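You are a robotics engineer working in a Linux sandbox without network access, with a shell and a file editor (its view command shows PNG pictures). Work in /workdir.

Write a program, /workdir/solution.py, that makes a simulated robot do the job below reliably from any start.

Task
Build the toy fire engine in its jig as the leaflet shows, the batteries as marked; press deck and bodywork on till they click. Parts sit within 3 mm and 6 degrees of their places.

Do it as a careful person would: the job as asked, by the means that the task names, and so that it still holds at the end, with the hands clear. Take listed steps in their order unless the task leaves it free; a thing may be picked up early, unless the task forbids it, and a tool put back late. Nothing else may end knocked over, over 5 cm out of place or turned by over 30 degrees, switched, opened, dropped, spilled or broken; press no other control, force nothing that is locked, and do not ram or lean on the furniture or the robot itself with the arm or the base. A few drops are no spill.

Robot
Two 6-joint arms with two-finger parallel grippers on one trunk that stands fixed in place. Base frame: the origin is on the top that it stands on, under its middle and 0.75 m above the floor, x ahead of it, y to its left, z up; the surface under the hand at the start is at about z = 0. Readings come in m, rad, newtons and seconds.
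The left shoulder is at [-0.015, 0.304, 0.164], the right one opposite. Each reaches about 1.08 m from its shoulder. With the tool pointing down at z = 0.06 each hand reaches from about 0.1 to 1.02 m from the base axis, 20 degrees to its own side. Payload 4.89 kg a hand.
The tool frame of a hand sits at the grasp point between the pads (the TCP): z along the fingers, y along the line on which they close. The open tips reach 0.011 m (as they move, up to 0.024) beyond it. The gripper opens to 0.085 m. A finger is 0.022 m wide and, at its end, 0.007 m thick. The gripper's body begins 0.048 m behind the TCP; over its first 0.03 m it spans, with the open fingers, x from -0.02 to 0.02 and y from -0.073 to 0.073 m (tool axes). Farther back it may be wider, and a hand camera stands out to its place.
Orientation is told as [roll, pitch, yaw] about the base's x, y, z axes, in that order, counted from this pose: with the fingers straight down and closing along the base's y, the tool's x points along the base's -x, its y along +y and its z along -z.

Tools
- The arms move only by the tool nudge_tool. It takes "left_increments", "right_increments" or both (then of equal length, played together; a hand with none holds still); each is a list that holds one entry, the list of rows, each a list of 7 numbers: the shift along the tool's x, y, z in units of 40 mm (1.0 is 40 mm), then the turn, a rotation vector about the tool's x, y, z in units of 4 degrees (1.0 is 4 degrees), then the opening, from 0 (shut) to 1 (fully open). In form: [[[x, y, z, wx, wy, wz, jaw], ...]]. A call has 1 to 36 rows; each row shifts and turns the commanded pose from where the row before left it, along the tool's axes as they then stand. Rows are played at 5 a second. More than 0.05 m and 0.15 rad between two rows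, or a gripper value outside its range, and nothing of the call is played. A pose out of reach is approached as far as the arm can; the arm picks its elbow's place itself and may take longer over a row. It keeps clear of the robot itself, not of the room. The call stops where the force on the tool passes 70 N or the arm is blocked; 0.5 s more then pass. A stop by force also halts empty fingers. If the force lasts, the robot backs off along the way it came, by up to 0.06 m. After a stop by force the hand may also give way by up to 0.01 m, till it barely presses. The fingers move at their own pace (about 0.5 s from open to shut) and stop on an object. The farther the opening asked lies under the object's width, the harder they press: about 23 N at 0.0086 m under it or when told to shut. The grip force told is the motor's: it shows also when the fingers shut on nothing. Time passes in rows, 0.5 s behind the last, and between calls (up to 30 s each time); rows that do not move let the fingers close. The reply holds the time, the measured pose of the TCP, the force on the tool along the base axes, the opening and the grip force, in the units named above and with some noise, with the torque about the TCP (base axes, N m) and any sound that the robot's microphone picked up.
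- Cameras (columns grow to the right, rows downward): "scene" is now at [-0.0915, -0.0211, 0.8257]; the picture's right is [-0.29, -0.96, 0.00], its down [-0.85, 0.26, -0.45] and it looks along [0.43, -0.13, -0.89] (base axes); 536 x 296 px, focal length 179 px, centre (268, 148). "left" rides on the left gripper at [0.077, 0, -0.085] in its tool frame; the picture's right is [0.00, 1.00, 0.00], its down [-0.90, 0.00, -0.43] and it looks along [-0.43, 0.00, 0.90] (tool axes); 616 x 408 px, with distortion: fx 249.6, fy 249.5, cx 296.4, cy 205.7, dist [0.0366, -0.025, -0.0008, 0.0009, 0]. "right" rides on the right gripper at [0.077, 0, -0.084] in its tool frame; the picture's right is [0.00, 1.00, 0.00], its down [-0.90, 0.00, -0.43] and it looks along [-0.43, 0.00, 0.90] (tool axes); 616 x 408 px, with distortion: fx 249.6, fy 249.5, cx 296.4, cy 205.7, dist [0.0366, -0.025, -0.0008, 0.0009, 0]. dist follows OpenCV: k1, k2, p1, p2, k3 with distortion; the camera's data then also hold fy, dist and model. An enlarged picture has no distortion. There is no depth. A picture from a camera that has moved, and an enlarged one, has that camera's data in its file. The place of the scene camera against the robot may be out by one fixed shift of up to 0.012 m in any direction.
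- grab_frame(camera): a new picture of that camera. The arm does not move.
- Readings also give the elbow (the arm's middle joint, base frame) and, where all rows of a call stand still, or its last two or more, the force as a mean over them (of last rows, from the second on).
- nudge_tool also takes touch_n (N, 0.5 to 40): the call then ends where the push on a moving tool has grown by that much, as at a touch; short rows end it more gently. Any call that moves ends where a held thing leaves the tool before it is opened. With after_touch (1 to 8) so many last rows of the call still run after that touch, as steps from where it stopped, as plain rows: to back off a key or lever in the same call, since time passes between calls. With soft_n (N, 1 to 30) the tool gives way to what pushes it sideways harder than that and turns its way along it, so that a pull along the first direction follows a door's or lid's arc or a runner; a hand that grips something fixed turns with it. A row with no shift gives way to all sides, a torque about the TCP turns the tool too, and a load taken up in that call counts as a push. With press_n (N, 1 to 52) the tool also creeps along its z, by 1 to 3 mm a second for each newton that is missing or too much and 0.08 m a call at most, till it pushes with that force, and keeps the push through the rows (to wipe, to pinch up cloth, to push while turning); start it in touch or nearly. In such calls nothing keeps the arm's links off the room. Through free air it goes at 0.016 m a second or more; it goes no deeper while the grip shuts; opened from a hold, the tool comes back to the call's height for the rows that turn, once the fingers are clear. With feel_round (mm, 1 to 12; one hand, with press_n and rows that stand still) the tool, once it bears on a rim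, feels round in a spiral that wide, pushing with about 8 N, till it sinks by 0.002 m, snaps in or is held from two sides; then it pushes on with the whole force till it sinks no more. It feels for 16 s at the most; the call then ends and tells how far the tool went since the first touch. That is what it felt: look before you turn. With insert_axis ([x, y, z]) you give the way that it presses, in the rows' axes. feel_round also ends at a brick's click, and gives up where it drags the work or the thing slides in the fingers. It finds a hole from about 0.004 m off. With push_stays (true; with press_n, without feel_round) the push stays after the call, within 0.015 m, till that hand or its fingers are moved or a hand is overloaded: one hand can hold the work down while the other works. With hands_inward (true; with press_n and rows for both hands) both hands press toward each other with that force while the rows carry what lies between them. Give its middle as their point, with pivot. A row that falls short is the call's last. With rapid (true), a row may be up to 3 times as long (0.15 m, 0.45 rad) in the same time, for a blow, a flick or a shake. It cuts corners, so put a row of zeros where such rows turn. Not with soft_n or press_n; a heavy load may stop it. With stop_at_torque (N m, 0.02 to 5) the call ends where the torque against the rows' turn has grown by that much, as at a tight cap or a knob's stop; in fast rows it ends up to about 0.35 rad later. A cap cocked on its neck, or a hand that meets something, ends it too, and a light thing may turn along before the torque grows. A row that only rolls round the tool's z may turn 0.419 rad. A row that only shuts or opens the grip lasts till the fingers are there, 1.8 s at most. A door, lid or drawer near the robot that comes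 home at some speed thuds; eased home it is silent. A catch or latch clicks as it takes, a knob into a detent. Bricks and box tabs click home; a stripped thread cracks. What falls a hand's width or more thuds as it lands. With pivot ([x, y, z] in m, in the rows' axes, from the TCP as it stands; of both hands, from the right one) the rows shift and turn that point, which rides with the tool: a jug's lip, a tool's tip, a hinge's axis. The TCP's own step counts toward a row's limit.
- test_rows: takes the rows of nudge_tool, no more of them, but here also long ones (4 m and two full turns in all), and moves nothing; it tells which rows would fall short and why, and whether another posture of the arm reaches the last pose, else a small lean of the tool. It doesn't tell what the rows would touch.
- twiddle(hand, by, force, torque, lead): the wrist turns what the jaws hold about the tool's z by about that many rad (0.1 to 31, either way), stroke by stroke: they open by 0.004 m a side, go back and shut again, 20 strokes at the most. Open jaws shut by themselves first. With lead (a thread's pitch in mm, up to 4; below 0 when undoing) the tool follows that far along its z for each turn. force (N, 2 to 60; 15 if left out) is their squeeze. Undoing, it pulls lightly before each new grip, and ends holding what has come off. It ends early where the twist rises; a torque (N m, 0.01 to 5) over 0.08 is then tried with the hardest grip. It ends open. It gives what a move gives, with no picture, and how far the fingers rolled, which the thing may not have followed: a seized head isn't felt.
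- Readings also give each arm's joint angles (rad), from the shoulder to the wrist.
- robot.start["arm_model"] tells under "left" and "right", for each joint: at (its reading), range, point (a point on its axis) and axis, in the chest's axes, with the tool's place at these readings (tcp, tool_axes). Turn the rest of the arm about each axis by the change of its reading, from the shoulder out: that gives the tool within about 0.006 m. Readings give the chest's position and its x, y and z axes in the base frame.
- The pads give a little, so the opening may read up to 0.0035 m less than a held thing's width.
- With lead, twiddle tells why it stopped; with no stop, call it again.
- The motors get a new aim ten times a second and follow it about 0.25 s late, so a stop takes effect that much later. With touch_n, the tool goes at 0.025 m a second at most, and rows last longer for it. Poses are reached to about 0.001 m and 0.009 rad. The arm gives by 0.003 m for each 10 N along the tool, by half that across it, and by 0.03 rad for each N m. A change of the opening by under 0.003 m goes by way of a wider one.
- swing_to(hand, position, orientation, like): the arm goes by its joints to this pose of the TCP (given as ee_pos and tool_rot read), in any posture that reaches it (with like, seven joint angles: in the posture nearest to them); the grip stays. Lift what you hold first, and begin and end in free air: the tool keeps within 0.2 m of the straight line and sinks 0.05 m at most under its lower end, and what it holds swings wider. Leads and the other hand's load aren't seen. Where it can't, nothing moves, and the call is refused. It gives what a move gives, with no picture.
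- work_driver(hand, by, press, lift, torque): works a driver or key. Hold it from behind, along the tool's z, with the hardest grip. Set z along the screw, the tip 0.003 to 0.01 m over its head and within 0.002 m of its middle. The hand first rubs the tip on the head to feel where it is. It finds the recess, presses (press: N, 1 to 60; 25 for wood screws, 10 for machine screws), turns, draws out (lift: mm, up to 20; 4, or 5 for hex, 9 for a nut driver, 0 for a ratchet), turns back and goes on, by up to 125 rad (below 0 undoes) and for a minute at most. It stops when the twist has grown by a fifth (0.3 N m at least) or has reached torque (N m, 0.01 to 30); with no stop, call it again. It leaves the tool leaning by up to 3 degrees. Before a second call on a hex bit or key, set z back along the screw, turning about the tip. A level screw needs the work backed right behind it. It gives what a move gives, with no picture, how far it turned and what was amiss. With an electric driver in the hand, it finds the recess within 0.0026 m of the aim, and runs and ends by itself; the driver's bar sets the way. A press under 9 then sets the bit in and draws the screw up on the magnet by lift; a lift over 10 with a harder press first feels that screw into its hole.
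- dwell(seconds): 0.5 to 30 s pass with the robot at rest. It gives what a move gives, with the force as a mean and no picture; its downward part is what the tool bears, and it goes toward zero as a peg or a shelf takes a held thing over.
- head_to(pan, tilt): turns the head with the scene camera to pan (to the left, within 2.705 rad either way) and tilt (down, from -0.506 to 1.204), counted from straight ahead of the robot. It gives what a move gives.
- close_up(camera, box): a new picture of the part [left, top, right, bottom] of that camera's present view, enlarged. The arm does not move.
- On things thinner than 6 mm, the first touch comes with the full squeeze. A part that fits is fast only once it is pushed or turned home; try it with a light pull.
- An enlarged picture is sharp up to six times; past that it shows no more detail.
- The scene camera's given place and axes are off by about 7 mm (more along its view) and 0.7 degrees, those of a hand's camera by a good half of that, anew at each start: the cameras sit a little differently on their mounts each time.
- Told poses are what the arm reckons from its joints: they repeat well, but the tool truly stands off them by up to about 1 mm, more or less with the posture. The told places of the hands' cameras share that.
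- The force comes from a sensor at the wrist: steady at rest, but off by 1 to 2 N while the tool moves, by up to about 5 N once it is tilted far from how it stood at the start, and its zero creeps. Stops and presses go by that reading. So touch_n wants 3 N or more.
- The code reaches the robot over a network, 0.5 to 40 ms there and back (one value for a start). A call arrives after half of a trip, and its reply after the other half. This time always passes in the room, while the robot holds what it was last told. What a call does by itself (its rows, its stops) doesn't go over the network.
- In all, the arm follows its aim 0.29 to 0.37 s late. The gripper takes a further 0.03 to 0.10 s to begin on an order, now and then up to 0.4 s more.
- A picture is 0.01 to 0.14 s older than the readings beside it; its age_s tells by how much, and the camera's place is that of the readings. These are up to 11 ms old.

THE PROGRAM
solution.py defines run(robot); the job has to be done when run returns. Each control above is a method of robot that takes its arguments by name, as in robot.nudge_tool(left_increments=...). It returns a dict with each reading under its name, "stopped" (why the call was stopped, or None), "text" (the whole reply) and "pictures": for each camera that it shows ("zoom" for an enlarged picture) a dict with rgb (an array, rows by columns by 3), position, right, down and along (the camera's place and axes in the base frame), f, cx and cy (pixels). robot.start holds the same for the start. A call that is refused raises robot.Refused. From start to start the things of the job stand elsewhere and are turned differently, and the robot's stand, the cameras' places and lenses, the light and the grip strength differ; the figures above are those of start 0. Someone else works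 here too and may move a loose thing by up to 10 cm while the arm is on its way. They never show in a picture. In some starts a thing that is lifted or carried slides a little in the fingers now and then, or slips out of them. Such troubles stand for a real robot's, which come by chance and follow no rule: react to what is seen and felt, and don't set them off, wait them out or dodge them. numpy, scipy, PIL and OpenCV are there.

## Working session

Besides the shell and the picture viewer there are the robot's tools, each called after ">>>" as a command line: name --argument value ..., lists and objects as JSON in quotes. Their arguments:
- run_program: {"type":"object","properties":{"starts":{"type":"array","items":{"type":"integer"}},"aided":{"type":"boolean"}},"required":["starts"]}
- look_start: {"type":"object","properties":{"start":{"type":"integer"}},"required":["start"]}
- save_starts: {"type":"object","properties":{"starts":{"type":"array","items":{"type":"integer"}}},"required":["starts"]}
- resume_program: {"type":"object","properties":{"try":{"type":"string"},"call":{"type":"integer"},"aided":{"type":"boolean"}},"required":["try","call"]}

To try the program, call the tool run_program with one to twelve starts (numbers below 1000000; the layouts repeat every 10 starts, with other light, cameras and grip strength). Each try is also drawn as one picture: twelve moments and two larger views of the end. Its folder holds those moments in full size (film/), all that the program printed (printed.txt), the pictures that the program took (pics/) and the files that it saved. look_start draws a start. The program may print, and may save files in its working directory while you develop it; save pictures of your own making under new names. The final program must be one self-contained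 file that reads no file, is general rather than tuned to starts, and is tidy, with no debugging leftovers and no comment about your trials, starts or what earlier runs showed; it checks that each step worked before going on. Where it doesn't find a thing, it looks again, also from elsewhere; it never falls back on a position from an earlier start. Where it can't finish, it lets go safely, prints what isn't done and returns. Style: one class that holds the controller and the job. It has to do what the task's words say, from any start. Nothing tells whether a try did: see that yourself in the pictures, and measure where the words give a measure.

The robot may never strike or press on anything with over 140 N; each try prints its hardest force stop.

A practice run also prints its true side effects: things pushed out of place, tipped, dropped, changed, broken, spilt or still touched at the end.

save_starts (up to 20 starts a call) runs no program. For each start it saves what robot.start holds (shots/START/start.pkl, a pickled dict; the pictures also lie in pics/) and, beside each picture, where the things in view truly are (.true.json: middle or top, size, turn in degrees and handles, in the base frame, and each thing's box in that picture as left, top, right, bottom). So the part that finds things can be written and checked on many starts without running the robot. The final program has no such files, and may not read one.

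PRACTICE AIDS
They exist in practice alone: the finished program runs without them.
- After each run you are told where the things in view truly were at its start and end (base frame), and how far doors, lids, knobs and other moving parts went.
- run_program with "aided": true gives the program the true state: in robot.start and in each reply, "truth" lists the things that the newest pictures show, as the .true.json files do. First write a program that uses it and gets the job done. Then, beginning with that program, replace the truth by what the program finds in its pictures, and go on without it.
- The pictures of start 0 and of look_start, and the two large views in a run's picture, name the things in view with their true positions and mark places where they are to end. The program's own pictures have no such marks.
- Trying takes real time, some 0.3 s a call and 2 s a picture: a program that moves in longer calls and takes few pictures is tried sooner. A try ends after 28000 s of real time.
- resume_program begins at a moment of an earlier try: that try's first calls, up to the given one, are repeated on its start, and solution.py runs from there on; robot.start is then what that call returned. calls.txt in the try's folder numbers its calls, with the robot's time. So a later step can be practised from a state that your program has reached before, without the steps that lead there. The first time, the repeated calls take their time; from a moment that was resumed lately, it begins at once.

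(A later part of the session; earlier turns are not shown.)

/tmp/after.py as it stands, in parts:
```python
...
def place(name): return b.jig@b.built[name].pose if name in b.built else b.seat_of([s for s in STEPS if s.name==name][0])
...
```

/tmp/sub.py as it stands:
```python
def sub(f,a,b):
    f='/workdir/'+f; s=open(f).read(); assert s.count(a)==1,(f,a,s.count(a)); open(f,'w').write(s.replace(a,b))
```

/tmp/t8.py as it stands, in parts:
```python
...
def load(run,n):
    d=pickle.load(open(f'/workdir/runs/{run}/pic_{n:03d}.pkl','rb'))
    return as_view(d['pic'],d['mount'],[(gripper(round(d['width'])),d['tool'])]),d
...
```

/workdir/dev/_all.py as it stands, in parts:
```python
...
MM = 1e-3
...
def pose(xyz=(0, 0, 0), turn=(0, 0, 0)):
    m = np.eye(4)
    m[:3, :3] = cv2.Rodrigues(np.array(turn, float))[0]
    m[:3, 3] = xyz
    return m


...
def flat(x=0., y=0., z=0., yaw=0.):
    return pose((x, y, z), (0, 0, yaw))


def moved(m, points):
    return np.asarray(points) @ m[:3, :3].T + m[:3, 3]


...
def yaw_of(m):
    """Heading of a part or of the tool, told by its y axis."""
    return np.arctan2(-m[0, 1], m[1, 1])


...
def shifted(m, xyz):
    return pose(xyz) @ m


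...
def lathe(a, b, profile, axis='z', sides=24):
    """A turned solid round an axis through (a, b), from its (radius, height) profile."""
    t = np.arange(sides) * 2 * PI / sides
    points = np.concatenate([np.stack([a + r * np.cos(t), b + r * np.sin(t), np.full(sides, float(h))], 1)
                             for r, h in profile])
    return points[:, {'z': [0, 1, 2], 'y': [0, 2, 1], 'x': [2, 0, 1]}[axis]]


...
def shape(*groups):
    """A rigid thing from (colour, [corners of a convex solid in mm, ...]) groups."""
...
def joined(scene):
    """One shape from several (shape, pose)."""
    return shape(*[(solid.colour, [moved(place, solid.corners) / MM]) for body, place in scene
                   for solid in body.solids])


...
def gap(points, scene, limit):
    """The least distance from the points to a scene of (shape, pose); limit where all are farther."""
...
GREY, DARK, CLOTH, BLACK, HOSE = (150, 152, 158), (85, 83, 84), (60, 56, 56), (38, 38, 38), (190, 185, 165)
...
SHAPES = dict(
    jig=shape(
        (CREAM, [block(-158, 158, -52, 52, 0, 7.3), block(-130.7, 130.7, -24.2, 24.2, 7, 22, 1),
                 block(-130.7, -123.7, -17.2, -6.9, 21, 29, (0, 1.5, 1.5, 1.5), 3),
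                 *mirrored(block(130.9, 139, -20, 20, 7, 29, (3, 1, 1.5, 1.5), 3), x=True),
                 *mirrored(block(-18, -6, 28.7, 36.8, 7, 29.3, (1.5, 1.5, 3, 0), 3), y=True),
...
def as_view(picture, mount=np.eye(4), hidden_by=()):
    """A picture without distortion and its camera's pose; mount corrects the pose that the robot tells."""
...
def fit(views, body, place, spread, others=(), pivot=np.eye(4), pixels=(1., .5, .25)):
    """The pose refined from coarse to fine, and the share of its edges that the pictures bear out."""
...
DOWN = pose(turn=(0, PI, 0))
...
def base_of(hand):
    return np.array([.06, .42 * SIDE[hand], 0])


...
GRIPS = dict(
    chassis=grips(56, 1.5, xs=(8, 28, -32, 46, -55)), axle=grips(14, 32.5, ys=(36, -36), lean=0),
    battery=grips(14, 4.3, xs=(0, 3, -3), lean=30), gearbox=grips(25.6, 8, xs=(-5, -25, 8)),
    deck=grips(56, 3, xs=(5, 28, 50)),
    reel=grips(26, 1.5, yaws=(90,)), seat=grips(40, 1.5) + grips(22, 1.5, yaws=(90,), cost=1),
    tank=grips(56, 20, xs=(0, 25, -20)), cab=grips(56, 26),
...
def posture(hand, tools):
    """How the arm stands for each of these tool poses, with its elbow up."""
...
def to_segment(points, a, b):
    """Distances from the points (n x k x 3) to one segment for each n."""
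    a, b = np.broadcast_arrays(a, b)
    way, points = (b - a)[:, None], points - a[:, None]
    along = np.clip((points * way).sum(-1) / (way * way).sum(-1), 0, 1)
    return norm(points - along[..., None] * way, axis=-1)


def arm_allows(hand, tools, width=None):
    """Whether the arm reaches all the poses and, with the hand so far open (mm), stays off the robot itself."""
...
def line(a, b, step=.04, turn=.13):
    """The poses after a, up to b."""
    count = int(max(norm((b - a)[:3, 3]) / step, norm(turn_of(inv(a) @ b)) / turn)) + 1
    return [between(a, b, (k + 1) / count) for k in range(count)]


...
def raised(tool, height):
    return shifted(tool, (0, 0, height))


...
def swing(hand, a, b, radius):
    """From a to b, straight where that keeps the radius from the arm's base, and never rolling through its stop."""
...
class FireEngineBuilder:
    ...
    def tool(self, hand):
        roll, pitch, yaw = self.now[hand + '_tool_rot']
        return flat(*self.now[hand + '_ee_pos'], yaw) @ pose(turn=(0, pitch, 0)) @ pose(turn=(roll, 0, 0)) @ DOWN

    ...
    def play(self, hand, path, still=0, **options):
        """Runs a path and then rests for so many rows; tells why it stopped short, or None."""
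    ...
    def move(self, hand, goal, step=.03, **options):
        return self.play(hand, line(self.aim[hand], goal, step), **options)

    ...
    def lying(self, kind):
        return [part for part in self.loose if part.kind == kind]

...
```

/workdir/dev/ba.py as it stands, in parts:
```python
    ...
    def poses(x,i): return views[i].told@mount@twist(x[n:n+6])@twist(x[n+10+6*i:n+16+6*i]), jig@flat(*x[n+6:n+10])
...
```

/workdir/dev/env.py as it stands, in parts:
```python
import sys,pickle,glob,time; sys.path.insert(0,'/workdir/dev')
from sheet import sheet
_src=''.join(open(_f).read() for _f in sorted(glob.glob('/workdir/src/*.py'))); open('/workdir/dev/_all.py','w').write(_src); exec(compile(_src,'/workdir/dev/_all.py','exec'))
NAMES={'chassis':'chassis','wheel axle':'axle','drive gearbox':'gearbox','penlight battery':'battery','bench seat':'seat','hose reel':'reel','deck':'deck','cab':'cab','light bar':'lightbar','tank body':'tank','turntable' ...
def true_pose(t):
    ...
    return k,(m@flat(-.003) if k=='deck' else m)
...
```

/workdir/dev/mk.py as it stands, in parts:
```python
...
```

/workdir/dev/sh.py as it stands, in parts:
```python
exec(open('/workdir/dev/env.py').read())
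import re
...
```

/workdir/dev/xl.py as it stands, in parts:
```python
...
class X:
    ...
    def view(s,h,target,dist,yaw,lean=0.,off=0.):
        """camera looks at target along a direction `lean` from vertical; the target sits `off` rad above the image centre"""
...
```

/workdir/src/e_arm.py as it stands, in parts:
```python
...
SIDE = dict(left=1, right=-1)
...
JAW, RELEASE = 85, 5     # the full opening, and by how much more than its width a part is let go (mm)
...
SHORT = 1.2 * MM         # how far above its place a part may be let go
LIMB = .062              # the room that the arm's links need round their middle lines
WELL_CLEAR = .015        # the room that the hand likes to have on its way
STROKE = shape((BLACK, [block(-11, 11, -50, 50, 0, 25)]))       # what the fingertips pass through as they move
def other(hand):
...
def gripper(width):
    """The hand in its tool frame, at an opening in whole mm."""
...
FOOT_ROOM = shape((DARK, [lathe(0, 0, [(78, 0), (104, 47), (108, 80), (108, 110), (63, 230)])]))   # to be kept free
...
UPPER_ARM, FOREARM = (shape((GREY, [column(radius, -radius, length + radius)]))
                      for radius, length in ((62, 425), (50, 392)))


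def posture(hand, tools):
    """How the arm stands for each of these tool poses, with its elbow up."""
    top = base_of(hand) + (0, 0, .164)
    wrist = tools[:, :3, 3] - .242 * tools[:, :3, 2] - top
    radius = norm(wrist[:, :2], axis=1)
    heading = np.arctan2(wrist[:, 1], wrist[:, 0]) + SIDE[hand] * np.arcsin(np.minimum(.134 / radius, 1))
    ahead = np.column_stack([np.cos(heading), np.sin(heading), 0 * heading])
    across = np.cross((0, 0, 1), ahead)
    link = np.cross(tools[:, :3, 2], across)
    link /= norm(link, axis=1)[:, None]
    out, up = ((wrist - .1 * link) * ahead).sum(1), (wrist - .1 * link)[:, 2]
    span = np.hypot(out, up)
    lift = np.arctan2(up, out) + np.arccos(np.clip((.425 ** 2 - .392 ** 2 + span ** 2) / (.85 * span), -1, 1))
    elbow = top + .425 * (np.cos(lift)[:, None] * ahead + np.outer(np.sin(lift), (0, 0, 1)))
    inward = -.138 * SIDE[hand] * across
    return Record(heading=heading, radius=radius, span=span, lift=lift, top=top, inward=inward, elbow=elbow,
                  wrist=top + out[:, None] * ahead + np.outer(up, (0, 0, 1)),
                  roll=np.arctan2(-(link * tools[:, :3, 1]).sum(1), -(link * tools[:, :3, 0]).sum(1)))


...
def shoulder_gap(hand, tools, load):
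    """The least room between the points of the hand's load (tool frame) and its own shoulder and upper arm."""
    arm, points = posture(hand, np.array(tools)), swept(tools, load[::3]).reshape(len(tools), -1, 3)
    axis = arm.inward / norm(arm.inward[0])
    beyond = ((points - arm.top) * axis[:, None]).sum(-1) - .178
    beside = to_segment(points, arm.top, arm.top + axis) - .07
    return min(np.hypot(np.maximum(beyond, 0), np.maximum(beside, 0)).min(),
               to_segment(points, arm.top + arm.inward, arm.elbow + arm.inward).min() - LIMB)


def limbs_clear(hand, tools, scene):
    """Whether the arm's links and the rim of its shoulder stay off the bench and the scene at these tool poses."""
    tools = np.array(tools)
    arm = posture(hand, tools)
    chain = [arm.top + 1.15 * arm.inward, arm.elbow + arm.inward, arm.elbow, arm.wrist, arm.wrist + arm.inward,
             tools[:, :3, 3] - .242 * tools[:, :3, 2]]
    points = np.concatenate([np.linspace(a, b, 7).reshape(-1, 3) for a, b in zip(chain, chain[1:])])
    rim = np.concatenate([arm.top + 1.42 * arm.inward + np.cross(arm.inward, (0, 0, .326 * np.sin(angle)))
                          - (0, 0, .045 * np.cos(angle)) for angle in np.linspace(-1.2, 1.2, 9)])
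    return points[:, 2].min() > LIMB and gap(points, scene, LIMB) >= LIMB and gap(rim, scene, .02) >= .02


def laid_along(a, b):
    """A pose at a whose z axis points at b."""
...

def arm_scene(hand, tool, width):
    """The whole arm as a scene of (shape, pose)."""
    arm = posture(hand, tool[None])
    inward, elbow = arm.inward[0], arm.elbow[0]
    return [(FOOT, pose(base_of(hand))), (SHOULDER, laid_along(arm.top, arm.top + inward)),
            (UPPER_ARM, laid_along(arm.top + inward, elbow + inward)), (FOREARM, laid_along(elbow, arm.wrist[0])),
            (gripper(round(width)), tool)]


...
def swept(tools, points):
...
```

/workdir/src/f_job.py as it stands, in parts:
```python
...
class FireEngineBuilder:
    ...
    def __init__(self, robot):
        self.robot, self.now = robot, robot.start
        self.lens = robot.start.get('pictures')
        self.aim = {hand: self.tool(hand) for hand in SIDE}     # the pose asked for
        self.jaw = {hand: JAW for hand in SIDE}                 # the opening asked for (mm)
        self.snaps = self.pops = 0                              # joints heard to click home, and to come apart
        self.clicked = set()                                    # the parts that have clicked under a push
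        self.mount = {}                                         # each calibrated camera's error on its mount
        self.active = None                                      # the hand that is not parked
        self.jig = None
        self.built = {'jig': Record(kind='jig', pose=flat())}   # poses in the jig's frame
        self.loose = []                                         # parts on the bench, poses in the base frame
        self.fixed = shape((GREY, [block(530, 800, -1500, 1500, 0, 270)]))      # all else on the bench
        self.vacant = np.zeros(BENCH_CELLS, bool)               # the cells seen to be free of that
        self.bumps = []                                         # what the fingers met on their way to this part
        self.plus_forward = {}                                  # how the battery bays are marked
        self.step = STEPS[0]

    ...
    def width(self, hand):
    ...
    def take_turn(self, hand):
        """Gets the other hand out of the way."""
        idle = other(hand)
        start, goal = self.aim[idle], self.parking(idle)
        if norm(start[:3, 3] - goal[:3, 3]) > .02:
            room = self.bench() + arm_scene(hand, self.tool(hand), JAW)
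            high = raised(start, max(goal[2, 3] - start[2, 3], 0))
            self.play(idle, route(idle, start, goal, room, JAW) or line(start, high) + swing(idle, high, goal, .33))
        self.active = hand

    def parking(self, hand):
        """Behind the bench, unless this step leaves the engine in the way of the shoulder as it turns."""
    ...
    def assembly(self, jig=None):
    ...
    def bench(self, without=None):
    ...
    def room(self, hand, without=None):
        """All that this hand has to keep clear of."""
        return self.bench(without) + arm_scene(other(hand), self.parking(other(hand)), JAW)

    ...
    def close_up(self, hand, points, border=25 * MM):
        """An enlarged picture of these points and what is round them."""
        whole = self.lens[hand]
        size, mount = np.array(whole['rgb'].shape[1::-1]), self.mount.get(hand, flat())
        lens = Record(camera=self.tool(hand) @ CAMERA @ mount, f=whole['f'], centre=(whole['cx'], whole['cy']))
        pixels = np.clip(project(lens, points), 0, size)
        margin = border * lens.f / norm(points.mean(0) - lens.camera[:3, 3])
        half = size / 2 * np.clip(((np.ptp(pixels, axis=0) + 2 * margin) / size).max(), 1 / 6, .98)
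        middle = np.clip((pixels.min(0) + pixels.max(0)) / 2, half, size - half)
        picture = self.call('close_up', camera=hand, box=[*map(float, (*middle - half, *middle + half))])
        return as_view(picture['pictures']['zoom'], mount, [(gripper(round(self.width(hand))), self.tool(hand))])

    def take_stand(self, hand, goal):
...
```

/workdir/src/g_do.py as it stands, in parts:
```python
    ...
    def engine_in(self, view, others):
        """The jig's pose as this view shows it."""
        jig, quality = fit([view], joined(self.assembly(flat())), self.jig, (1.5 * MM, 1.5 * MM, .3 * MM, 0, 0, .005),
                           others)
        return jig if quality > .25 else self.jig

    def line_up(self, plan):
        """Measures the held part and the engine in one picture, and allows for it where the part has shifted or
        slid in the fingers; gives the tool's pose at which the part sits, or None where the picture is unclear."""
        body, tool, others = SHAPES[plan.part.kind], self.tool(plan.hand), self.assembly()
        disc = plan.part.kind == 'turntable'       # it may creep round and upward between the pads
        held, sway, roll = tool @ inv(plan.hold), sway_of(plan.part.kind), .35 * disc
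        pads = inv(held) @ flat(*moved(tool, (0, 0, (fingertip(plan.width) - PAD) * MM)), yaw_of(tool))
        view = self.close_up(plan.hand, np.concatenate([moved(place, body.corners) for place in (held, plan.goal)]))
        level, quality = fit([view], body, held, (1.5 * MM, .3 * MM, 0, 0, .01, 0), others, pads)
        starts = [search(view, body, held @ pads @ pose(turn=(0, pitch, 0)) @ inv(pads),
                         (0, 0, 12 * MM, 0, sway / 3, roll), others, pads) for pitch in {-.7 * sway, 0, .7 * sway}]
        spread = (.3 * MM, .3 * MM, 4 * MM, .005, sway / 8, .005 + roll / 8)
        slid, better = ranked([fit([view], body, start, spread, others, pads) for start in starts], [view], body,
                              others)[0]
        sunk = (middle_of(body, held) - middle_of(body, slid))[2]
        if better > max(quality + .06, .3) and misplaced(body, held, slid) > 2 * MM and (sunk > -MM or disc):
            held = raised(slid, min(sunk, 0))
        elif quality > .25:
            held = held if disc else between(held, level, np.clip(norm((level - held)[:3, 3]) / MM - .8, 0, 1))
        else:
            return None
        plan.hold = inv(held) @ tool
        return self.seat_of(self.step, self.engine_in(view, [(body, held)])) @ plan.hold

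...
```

```bash
cd /workdir; export OMP_NUM_THREADS=1 OPENBLAS_NUM_THREADS=1; cat > dev/exp_sh.py <<'EOF'
import numpy as np
hand='right'; b.aim[hand]=b.tool(hand); b.jaw[hand]=46; b.active=hand
part=b.lying('chassis')[0]; part.pose=flat(.1114,-.1774,0,np.radians(42.2))
hold=inv(part.pose)@b.tool(hand); load=moved(inv(hold),SHAPES['chassis'].outline); print('hold',np.round(hold[:3,3]/MM,1))
def dist(t):
    arm=posture(hand,t[None]); P=moved(t,load)[None]; ax=arm.inward[0]/norm(arm.inward[0])
    D=to_segment(P,arm.top+arm.inward,arm.elbow+arm.inward)[0]; j=D.argmin(); d=P[0,j]-arm.top; ahead=np.array([np.cos(arm.heading[0]),np.sin(arm.heading[0]),0])
    return D[j],'axial %.0f ahead %.0f z %.0f lift %.0f foot %.0f'%(d@ax/MM,d@ahead/MM,P[0,j,2]/MM,np.degrees(arm.lift[0]),norm((P[0]-base_of(hand))[:,:2],axis=1).min()/MM)
def T(r,z,yaw,bear=.3): return pose(base_of(hand))@flat(yaw=bear)@flat(r,0,z,yaw)@DOWN
out=T(.40,.2,0)
b.play(hand,line(b.aim[hand],raised(b.aim[hand],.04))+line(raised(b.aim[hand],.04),shifted(raised(b.aim[hand],.04),(.08,.05,0))),1)
a=b.aim[hand]; b.play(hand,line(a,raised(a,.14))+swing(hand,raised(a,.14),out,.39),1)
for z,yaw in ((.17,0),(.17,.5),(.17,1.0),(.17,-.4),(.135,.5),(.135,1.0),(.11,.5),(.25,.5),(.25,1.0)):
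    rs=np.arange(.40,.17,-.0015); D=np.array([dist(T(r,z,yaw))[0] for r in rs]); ok=[r for r,d in zip(rs,D) if .066<d<.094 and arm_allows(hand,[T(r,z,yaw)],56) and norm((moved(T(r,z,yaw),load)-base_of(hand))[:,:2],axis=1).min()>.11]
    if not ok: print(z,yaw,'none',D.min()); continue
    b.move(hand,T(.4,z,yaw)); b.move(hand,T(ok[0],z,yaw),still=3); f0=np.array(b.now['right_force']); res='no touch'
    for r in ok:
        b.play(hand,[T(r,z,yaw)],1); f=np.array(b.now['right_force'])-f0
        if norm(f)>1.5: res='touch'; break
    d,t=dist(b.tool(hand)); print(z,yaw,res,'D %.1f'%(d/MM),t,np.round(f,1))
    b.move(hand,T(.4,z,yaw))
EOF
python - <<'EOF'
exec(open('/workdir/dev/env.py').read())
hand='right'
hold=GRIPS['chassis'][0].hold
part=flat(.1114,-.1774,0,np.radians(42.2)); tool=flat(.1317,-.1587,.0212,np.radians(42.2))@DOWN; hold=inv(part)@tool; load=moved(inv(hold),SHAPES['chassis'].outline)
src=open('/workdir/dev/exp_sh.py').read(); exec(src[src.index('def dist'):src.index('out=T')])
for z,yaw in ((.17,0),(.17,.5),(.17,1.0),(.17,-.4),(.17,-.8),(.17,-1.2),(.17,1.4),(.135,.5),(.135,1.0),(.11,.5),(.25,.5),(.25,1.0)):
    rs=np.arange(.40,.17,-.0015); D=np.array([dist(T(r,z,yaw))[0] for r in rs]); ok=[r for r,d in zip(rs,D) if .066<d<.094 and arm_allows(hand,[T(r,z,yaw)],56) and norm((moved(T(r,z,yaw),load)-base_of(hand))[:,:2],axis=1).min()>.11]
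    print(z,yaw,len(ok),D.min().round(3),*( (dist(T(ok[0],z,yaw)),dist(T(ok[-1],z,yaw))) if ok else ()))
EOF
```

```text
0.17 0 0 0.058
0.17 0.5 0 0.077
0.17 1.0 0 0.071
0.17 -0.4 16 0.023 (np.float64(0.0939728223528038), 'axial 145 ahead 93 z 158 lift 122 foot 135') (np.float64(0.06734238464577706), 'axial 141 ahead 67 z 158 lift 127 foot 113')
0.17 -0.8 15 0.002 (np.float64(0.09224946105406186), 'axial 155 ahead 91 z 158 lift 122 foot 179') (np.float64(0.06665324469959238), 'axial 148 ahead 66 z 158 lift 127 foot 162')
0.17 -1.2 16 0.006 (np.float64(0.09317537234895586), 'axial 204 ahead 65 z 158 lift 130 foot 203') (np.float64(0.06622814532612467), 'axial 195 ahead 34 z 158 lift 136 foot 182')
0.17 1.4 5 0.048 (np.float64(0.0920305478096033), 'axial 188 ahead 77 z 158 lift 145 foot 167') (np.float64(0.08279487958967738), 'axial 186 ahead 67 z 158 lift 147 foot 161')
0.135 0.5 0 0.087
0.135 1.0 0 0.082
0.11 0.5 0 0.102
0.25 0.5 0 0.101
0.25 1.0 0 0.096
```

```bash
cd /workdir; python - <<'EOF'
s=open('dev/exp_sh.py').read()
s=s.replace("((.17,0),(.17,.5),(.17,1.0),(.17,-.4),(.135,.5),(.135,1.0),(.11,.5),(.25,.5),(.25,1.0))","((.17,-.4),(.17,-.8),(.17,-1.2),(.17,-1.4),(.135,-.5),(.135,-.8),(.135,-1.2),(.115,-.8),(.115,-1.2),(.25,-.8),(.25,-1.2))")
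s=s.replace("T(.40,.2,0)","T(.36,.2,0)").replace("T(.4,z,yaw)","T(.35,z,yaw)").replace("out,.39)","out,.36)").replace("np.arange(.40,","np.arange(.35,")
open('dev/exp_sh.py','w').write(s)
EOF
python dev/mk.py dev resume=runs/030_start162/state_035.pkl after=dev/exp_sh.py
```

```text
2066 lines
```

>>> resume_program --try "030_start162" --call 43 --aided true

```text
start 162: the program ran to its end; ended at 241 s after 121 calls; force stops 0; side effects: fe chassis is still touched; picture: runs/031_start162/film.png
truly, at the start (base frame, m): chassis middle [0.112, -0.178, 0.015], turned 42.0 degrees; wheel axle middle [0.372, -0.437, 0.022], turned -143.0 degrees; wheel axle middle [0.153, -0.598, 0.022], turned 172.0 degrees; wheel axle middle [0.486, -0.217, 0.022], turned -164.0 degrees; drive gearbox middle [0.419, -0.566, 0.011], turned 105.0 degrees; penlight battery middle [0.468, -0.415, 0.012], turned -8.0 degrees; penlight battery middle [0.462, -0.461, 0.012], turned -8.0 degrees; bench seat middle [0.483, -0.734, 0.017], turned 84.0 degrees; hose reel middle [0.454, -0.314, 0.01], turned -12.0 degrees; hose reel middle [0.487, -0.838, 0.01], turned 109.0 degrees; deck middle [0.107, -0.958, 0.018], turned 85.0 degrees; cab middle [0.352, -0.983, 0.029], turned -103.0 degrees; light bar middle [0.489, -0.621, 0.008], turned 113.0 degrees; tank body middle [0.274, -0.823, 0.029], turned -123.0 degrees; turntable middle [0.353, -0.685, 0.012], turned 16.0 degrees; ladder middle [0.414, -0.833, 0.006], turned -97.0 degrees
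truly, at the end (base frame, m): chassis middle [0.377, -0.294, 0.243], turned -51.0 degrees; wheel axle middle [0.372, -0.437, 0.022], turned -143.0 degrees; wheel axle middle [0.153, -0.598, 0.022], turned 172.0 degrees; wheel axle middle [0.486, -0.217, 0.022], turned -164.0 degrees; drive gearbox middle [0.419, -0.566, 0.011], turned 105.0 degrees; penlight battery middle [0.468, -0.415, 0.012], turned -8.0 degrees; penlight battery middle [0.462, -0.461, 0.012], turned -8.0 degrees; bench seat middle [0.483, -0.734, 0.017], turned 84.0 degrees; hose reel middle [0.454, -0.314, 0.01], turned -12.0 degrees; deck middle [0.107, -0.958, 0.018], turned 85.0 degrees; cab middle [0.352, -0.983, 0.029], turned -103.0 degrees; light bar middle [0.489, -0.621, 0.008], turned 113.0 degrees; tank body middle [0.274, -0.823, 0.029], turned -123.0 degrees; turntable middle [0.353, -0.685, 0.012], turned 16.0 degrees; ladder middle [0.414, -0.833, 0.006], turned -97.0 degrees; wheel rest middle [0.365, -0.245, 0.005], turned -90.0 degrees
hold [27.7  0.4 21.3]
46 the right upper arm leant on something, up to 6 N
0.17 -0.4 touch D 84.3 axial 145 ahead 84 z 158 lift 123 foot 127 [ 5.7 -0.4 -0.5]
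47 the right upper arm leant on something, up to 6 N
0.17 -0.8 touch D 84.4 axial 153 ahead 83 z 157 lift 124 foot 174 [ 2.  -0.9  0.6]
0.17 -1.2 touch D 81.4 axial 200 ahead 52 z 158 lift 133 foot 194 [ 0.6  1.6 -0.4]
75 the right upper arm leant on something, up to 4 N
0.17 -1.4 touch D 82.0 axial 200 ahead 54 z 159 lift 139 foot 184 [ 4.2 -0.6  0.7]
0.135 -0.5 touch D 85.4 axial 143 ahead 82 z 142 lift 123 foot 129 [ 2.3 -0.1 -0.3]
94 the right upper arm leant on something, up to 5 N
0.135 -0.8 touch D 85.1 axial 149 ahead 73 z 122 lift 123 foot 166 [ 5.6 -1.8  0. ]
95 the right upper arm leant on something, up to 5 N
0.135 -1.2 touch D 82.5 axial 195 ahead 50 z 133 lift 133 foot 188 [ 2.   0.2 -0.6]
0.115 -0.8 touch D 86.8 axial 147 ahead 62 z 104 lift 123 foot 159 [ 1.6  0.2 -0.3]
0.115 -1.2 touch D 82.3 axial 191 ahead 36 z 113 lift 135 foot 178 [ 1.9  0.9 -0.6]
0.25 -0.8 touch D 77.8 axial 143 ahead 45 z 230 lift 132 foot 150 [2.2 1.6 0.7]
0.25 -1.2 touch D 78.7 axial 189 ahead 16 z 229 lift 139 foot 171 [1.4 0.5 0.8]
calls 156 t 240.8 wall 171
```

```bash
cd /workdir; export OMP_NUM_THREADS=1 OPENBLAS_NUM_THREADS=1; cp -r src src_bak8; PYTHONPATH=/tmp python - <<'EOF'
from sub import sub
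sub('src/e_arm.py','''LIMB = .062              # the room that the arm's links need round their middle lines
''','''LIMB, STOUT = .062, .085  # the room that the arm's links, and the upper arm, need round their middle lines
''')
sub('src/e_arm.py','inward = -.138 * SIDE','inward = -.134 * SIDE')
sub('src/e_arm.py','''    """The least room between the points of the hand's load (tool frame) and its own shoulder and upper arm."""
    arm, points = posture(hand, np.array(tools)), swept(tools, load[::3]).reshape(len(tools), -1, 3)
    axis = arm.inward / norm(arm.inward[0])
    beyond = ((points - arm.top) * axis[:, None]).sum(-1) - .178
    beside = to_segment(points, arm.top, arm.top + axis) - .07
    return min(np.hypot(np.maximum(beyond, 0), np.maximum(beside, 0)).min(),
               to_segment(points, arm.top + arm.inward, arm.elbow + arm.inward).min() - LIMB)
''','''    """The least room between the points of the hand's load (tool frame) and its own shoulder and upper arm."""
    arm, points = posture(hand, np.array(tools)), swept(tools, load[::2]).reshape(len(tools), -1, 3)
    return to_segment(points, arm.top + arm.inward, arm.elbow + arm.inward).min() - STOUT
''')
sub('src/e_arm.py','''    """Whether the arm's links and the rim of its shoulder stay off the bench and the scene at these tool poses."""
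    tools = np.array(tools)
    arm = posture(hand, tools)
    chain = [arm.top + 1.15 * arm.inward, arm.elbow + arm.inward, arm.elbow, arm.wrist, arm.wrist + arm.inward,
             tools[:, :3, 3] - .242 * tools[:, :3, 2]]
    points = np.concatenate([np.linspace(a, b, 7).reshape(-1, 3) for a, b in zip(chain, chain[1:])])
    rim = np.concatenate([arm.top + 1.42 * arm.inward + np.cross(arm.inward, (0, 0, .326 * np.sin(angle)))
                          - (0, 0, .045 * np.cos(angle)) for angle in np.linspace(-1.2, 1.2, 9)])
    return points[:, 2].min() > LIMB and gap(points, scene, LIMB) >= LIMB and gap(rim, scene, .02) >= .02
''','''    """Whether the arm's links stay off the bench and the scene at these tool poses."""
    tools = np.array(tools)
    arm = posture(hand, tools)
    chain = [arm.top + arm.inward, arm.elbow + arm.inward, arm.elbow, arm.wrist, arm.wrist + arm.inward,
             tools[:, :3, 3] - .242 * tools[:, :3, 2]]
    points = np.concatenate([np.linspace(a, b, 7)[1:].reshape(-1, 3) for a, b in zip(chain, chain[1:])])
    scene = [(body, place) for body, place in scene if norm(place[:3, 3] - base_of(hand)) > MM]
    return (points[:, 2].min() > LIMB and gap(points, scene, LIMB) >= LIMB
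            and gap(chain[0], scene, STOUT + 3 * MM) >= STOUT + 3 * MM)
''')
EOF
cat dev/s4.py; (timeout 500 python dev/s4.py 2 9 0 5 > /tmp/s0.txt 2>&1 &) ; timeout 500 python dev/s4.py 7; cat /tmp/s0.txt
```

```text
exec(open('/workdir/dev/w.py').read())
for L in map(int,sys.argv[1:] or range(10)):
    t0=time.time(); r=simulate(world(L)); print(L,'%.0fs'%(time.time()-t0),*r,flush=True)
7 27s True [cha>R2.9/10d] [sea>R3.9/20d/g2] [dec>R0.9/10d] cha:R5.4/10d/s4 axl:R0.3 axl:R0.3 axl:R0.2 bat:R1.1 [bat>R0.5] bat:R4.9/30d gea:R1.2 dec:R5.5/s4 ree:R0.2 ree:R1.8/10d sea:R0.3 tan:R1.1 cab:R0.5 tur:R0.8 lig:R0.3 lad:R2.8/20d/s13
2 16s True cha:R2.8/s9 axl:R0.2 axl:R0.4 axl:R0.9 bat:R0.6 bat:R1.7/10d gea:R0.7 dec:R0.7/s20 ree:R0.3 ree:R0.9/10d sea:R1.7 tan:R0.2 cab:R0.1 tur:R1.0/g5 lig:R0.3 lad:R0.1
9 9s True [cha>R2.6/10d/s14] cha:R0.8 axl:R0.4 axl:R0.4 axl:R0.7 bat:R0.7 bat:R1.7/10d gea:R0.3 dec:R0.1 ree:R0.4 ree:R1.6/10d sea:R1.5/10d tan:R0.1 cab:R0.7 tur:R0.5 lig:R0.3 lad:R0.6
```

```bash
cd /workdir; export OMP_NUM_THREADS=1 OPENBLAS_NUM_THREADS=1; grep -n "arm_scene\|self.jig @\|self.jig,\|self.jig)" src/*.py; PYTHONPATH=/tmp python - <<'EOF'
from sub import sub
sub('src/e_arm.py','''    scene = [(body, place) for body, place in scene if norm(place[:3, 3] - base_of(hand)) > MM]
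    return (points[:, 2].min() > LIMB and gap(points, scene, LIMB) >= LIMB
            and gap(chain[0], scene, STOUT + 3 * MM) >= STOUT + 3 * MM)
''','''    others, round_shoulder = [entry for entry in scene if entry[0] is not FOOT_ROOM], STOUT + 3 * MM
    return (points[:, 2].min() > LIMB and gap(points, scene, LIMB) >= LIMB
            and gap(chain[0], others, round_shoulder) >= round_shoulder)
''')
sub('src/e_arm.py','''                      for radius, length in ((62, 425), (50, 392)))
''','''                      for radius, length in ((62, 425), (50, 392)))
UPPER_ARM_ROOM = shape((GREY, [lathe(0, 0, [(33, -82), (80, -35), (87, 0), (87, 425), (60, 490)], sides=16)]))
''')
sub('src/e_arm.py','''def arm_scene(hand, tool, width):''','''def arm_scene(hand, tool, width, upper=UPPER_ARM):''')
sub('src/e_arm.py','''(UPPER_ARM, laid_along(arm.top + inward''','''(upper, laid_along(arm.top + inward''')
sub('src/f_job.py','''arm_scene(other(hand), self.parking(other(hand)), JAW)''','''arm_scene(other(hand), self.parking(other(hand)), JAW, UPPER_ARM_ROOM)''')
sub('src/f_job.py','''self.bench() + arm_scene(hand, self.tool(hand), JAW)''','''self.bench() + arm_scene(hand, self.tool(hand), JAW, UPPER_ARM_ROOM)''')
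# per-hand view of the jig
sub('src/f_job.py','''        self.jig = None
        self.built''','''        self.jig = None
        self.jig_for = {}                                       # its pose as each arm has lately reckoned it
        self.built''')
sub('src/g_do.py','''        """The jig's pose as this view shows it."""
        jig, quality = fit([view], joined(self.assembly(flat())), self.jig, (1.5 * MM, 1.5 * MM, .3 * MM, 0, 0, .005),
                           others)
        return jig if quality > .25 else self.jig
''','''        """The jig's pose as this view shows it, and in what it leaves open as the hand's last views did."""
        lately = self.jig_for.get(view.hand, self.jig)
        jig, quality = fit([view], joined(self.assembly(flat())), lately, (1.5 * MM, 1.5 * MM, .3 * MM, 0, 0, .005),
                           others)
        if quality < .25:
            return lately
        self.jig_for[view.hand] = flat(*(lately + .35 * (jig - lately))[:2, 3], 0, yaw_of(self.jig))
        return jig
''')
sub('src/f_job.py','''        return as_view(picture['pictures']['zoom'], mount, [(gripper(round(self.width(hand))), self.tool(hand))])
''','''        view = as_view(picture['pictures']['zoom'], mount, [(gripper(round(self.width(hand))), self.tool(hand))])
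        view.hand = hand
        return view
''')
sub('src/g_do.py','max(quality + .06, .3)','max(quality + .03, .3)')
EOF
grep -h "engine d" runs/030_start163/log.txt | awk '{print $2,$5,$6,$7,$10,$12}' | tr '\n' ';' | cut -c1-2500
```

```text
src/e_arm.py:216:def arm_scene(hand, tool, width):
src/f_job.py:126:            room = self.bench() + arm_scene(hand, self.tool(hand), JAW)
src/f_job.py:158:        return self.bench(without) + arm_scene(other(hand), self.parking(other(hand)), JAW)
src/f_job.py:193:        robot = [link for arm in SIDE for link in arm_scene(arm, self.tool(arm), self.width(arm))] + [(MAST, flat())]
src/f_job.py:302:            view = self.close_up(hand, moved(self.jig, body.corners))
src/f_job.py:303:            fits = [fit([view], body, search(view, body, self.jig @ flat(yaw=turn), (.018, .018, 0, 0, 0, .04)),
src/f_job.py:314:        self.mount[hand], jig = solve_mount(seen, self.jig, .1 if first else .001)
src/g_do.py:108:        jig, quality = fit([view], joined(self.assembly(flat())), self.jig, (1.5 * MM, 1.5 * MM, .3 * MM, 0, 0, .005),
src/g_do.py:198:            view.camera = self.jig @ inv(self.engine_in(view, [(body, seat)])) @ view.camera
src/g_do.py:206:        return inv(self.jig) @ seat @ flat(*.7 * error[:2, 3], 0, .7 * yaw_of(error))
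src/g_do.py:210:        chassis = self.jig @ self.built['chassis'].pose
src/g_do.py:313:                    self.press(step, self.jig @ self.built[step.name].pose, top)
8 [0.9, 0.0, -1.7] 0.1] 0.63;8 [-0.9, -0.0, -1.7] 0.1] 0.55;11 [-2.3, -0.7, -2.9] 0.0] 0.64;11 [2.3, 0.7, -2.8] 0.0] 0.56;14 [-0.5, -0.2, -1.4] -0.1] 0.63;14 [0.5, 0.2, -1.5] -0.1] 0.58;17 [-0.3, -0.0, -2.3] 0.1] 0.65;17 [0.4, 0.0, -2.3] 0.1] 0.59;20 [1.0, 0.7, -2.1] 0.0] 0.63;20 [-1.0, -0.7, -2.1] 0.0] 0.57;36 [-0.7, 0.8, 2.3] -0.3] 0.60;39 [0.7, 0.2, 2.7] -0.3] 0.60;42 [-0.4, -0.6, 2.9] 0.2] 0.56;45 [-0.9, -0.0, 2.6] -0.3] 0.58;48 [0.3, -0.2, 2.6] -0.2] 0.60;100 [-0.1, 0.1, -0.1] -0.0] 0.73;108 [0.3, 0.0, -0.1] 0.0] 0.60;111 [0.2, 0.4, -0.1] -0.0] 0.63;122 [0.7, -0.0, -0.2] 0.0] 0.46;130 [0.3, -0.2, 0.0] -0.0] 0.49;133 [0.1, 0.0, 0.7] -0.1] 0.49;151 [0.4, 0.1, 0.0] 0.2] 0.49;159 [0.3, -0.1, 0.1] -0.0] 0.52;162 [0.6, 0.0, -0.3] -0.1] 0.53;173 [0.0, 0.3, 0.2] 0.0] 0.52;181 [0.2, 0.3, -0.0] 0.0] 0.51;184 [0.1, 0.3, 0.5] 0.0] 0.52;198 [0.4, 0.0, 0.3] -0.1] 0.48;206 [0.5, -0.1, 0.4] -0.1] 0.53;209 [0.7, -0.2, 0.1] -0.1] 0.52;220 [0.6, -0.2, 0.3] -0.1] 0.57;228 [0.6, -0.2, 0.5] -0.1] 0.54;231 [0.4, -0.2, 0.7] -0.1] 0.50;242 [0.8, 0.2, 0.1] 0.0] 0.55;250 [0.5, 0.1, 0.1] -0.0] 0.59;253 [0.2, 0.3, 0.0] -0.1] 0.58;264 [0.0, 0.0, 0.0] 0.0] 0.00;273 [0.2, -0.1, 0.0] -0.0] 0.64;276 [0.3, 0.1, 0.1] -0.0] 0.62;287 [0.2, -0.0, 0.2] 0.1] 0.54;295 [0.2, -0.4, 0.3] 0.0] 0.55;298 [0.1, -0.2, 0.7] -0.0] 0.50;327 [1.5, 0.0, -0.0] -0.0] 0.51;335 [1.4, 0.2, 0.2] 0.0] 0.48;338 [1.0, -0.2, -0.3] -0.0] 0.57;349 [0.5, 0.7, 0.0] 0.0] 0.56;357 [0.9, 0.4, -0.1] -0.0] 0.61;360 [1.3, 0.6, -0.3] -0.0] 0.46;371 [0.9, 0.4, -0.0] 0.1] 0.40;380 [0.9, 0.1, -0.1] 0.0] 0.56;383 [1.0, 0.1, -0.1] -0.0] 0.41;394 [1.4, 0.0, -0.0] 0.1] 0.56;402 [1.2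, -0.2, -0.0] 0.2] 0.58;405 [0.7, 0.4, -0.5] -0.0] 0.43;416 [1.6, 0.1, -0.2] 0.0] 0.39;425 [2.0, 0.2, -0.2] 0.1] 0.41;428 [0.9, 0.3, -0.2] -0.0] 0.46;439 [1.4, 0.2, -0.2] 0.1] 0.52;447 [1.1, 0.4, -0.0] 0.0] 0.62;450 [1.4, 0.6, -0.2] 0.0] 0.52;461 [0.3, -0.1, -0.1] -0.0] 0.54;467 [0.1, 0.0, -0.1] -0.0] 0.53;473 [0.3, -0.0, -0.1] -0.0] 0.55;481 [1.0, 0.1, 0.0] -0.0] 0.52;484 [1.2, 0.5, -0.1] -0.1] 0.45;
```

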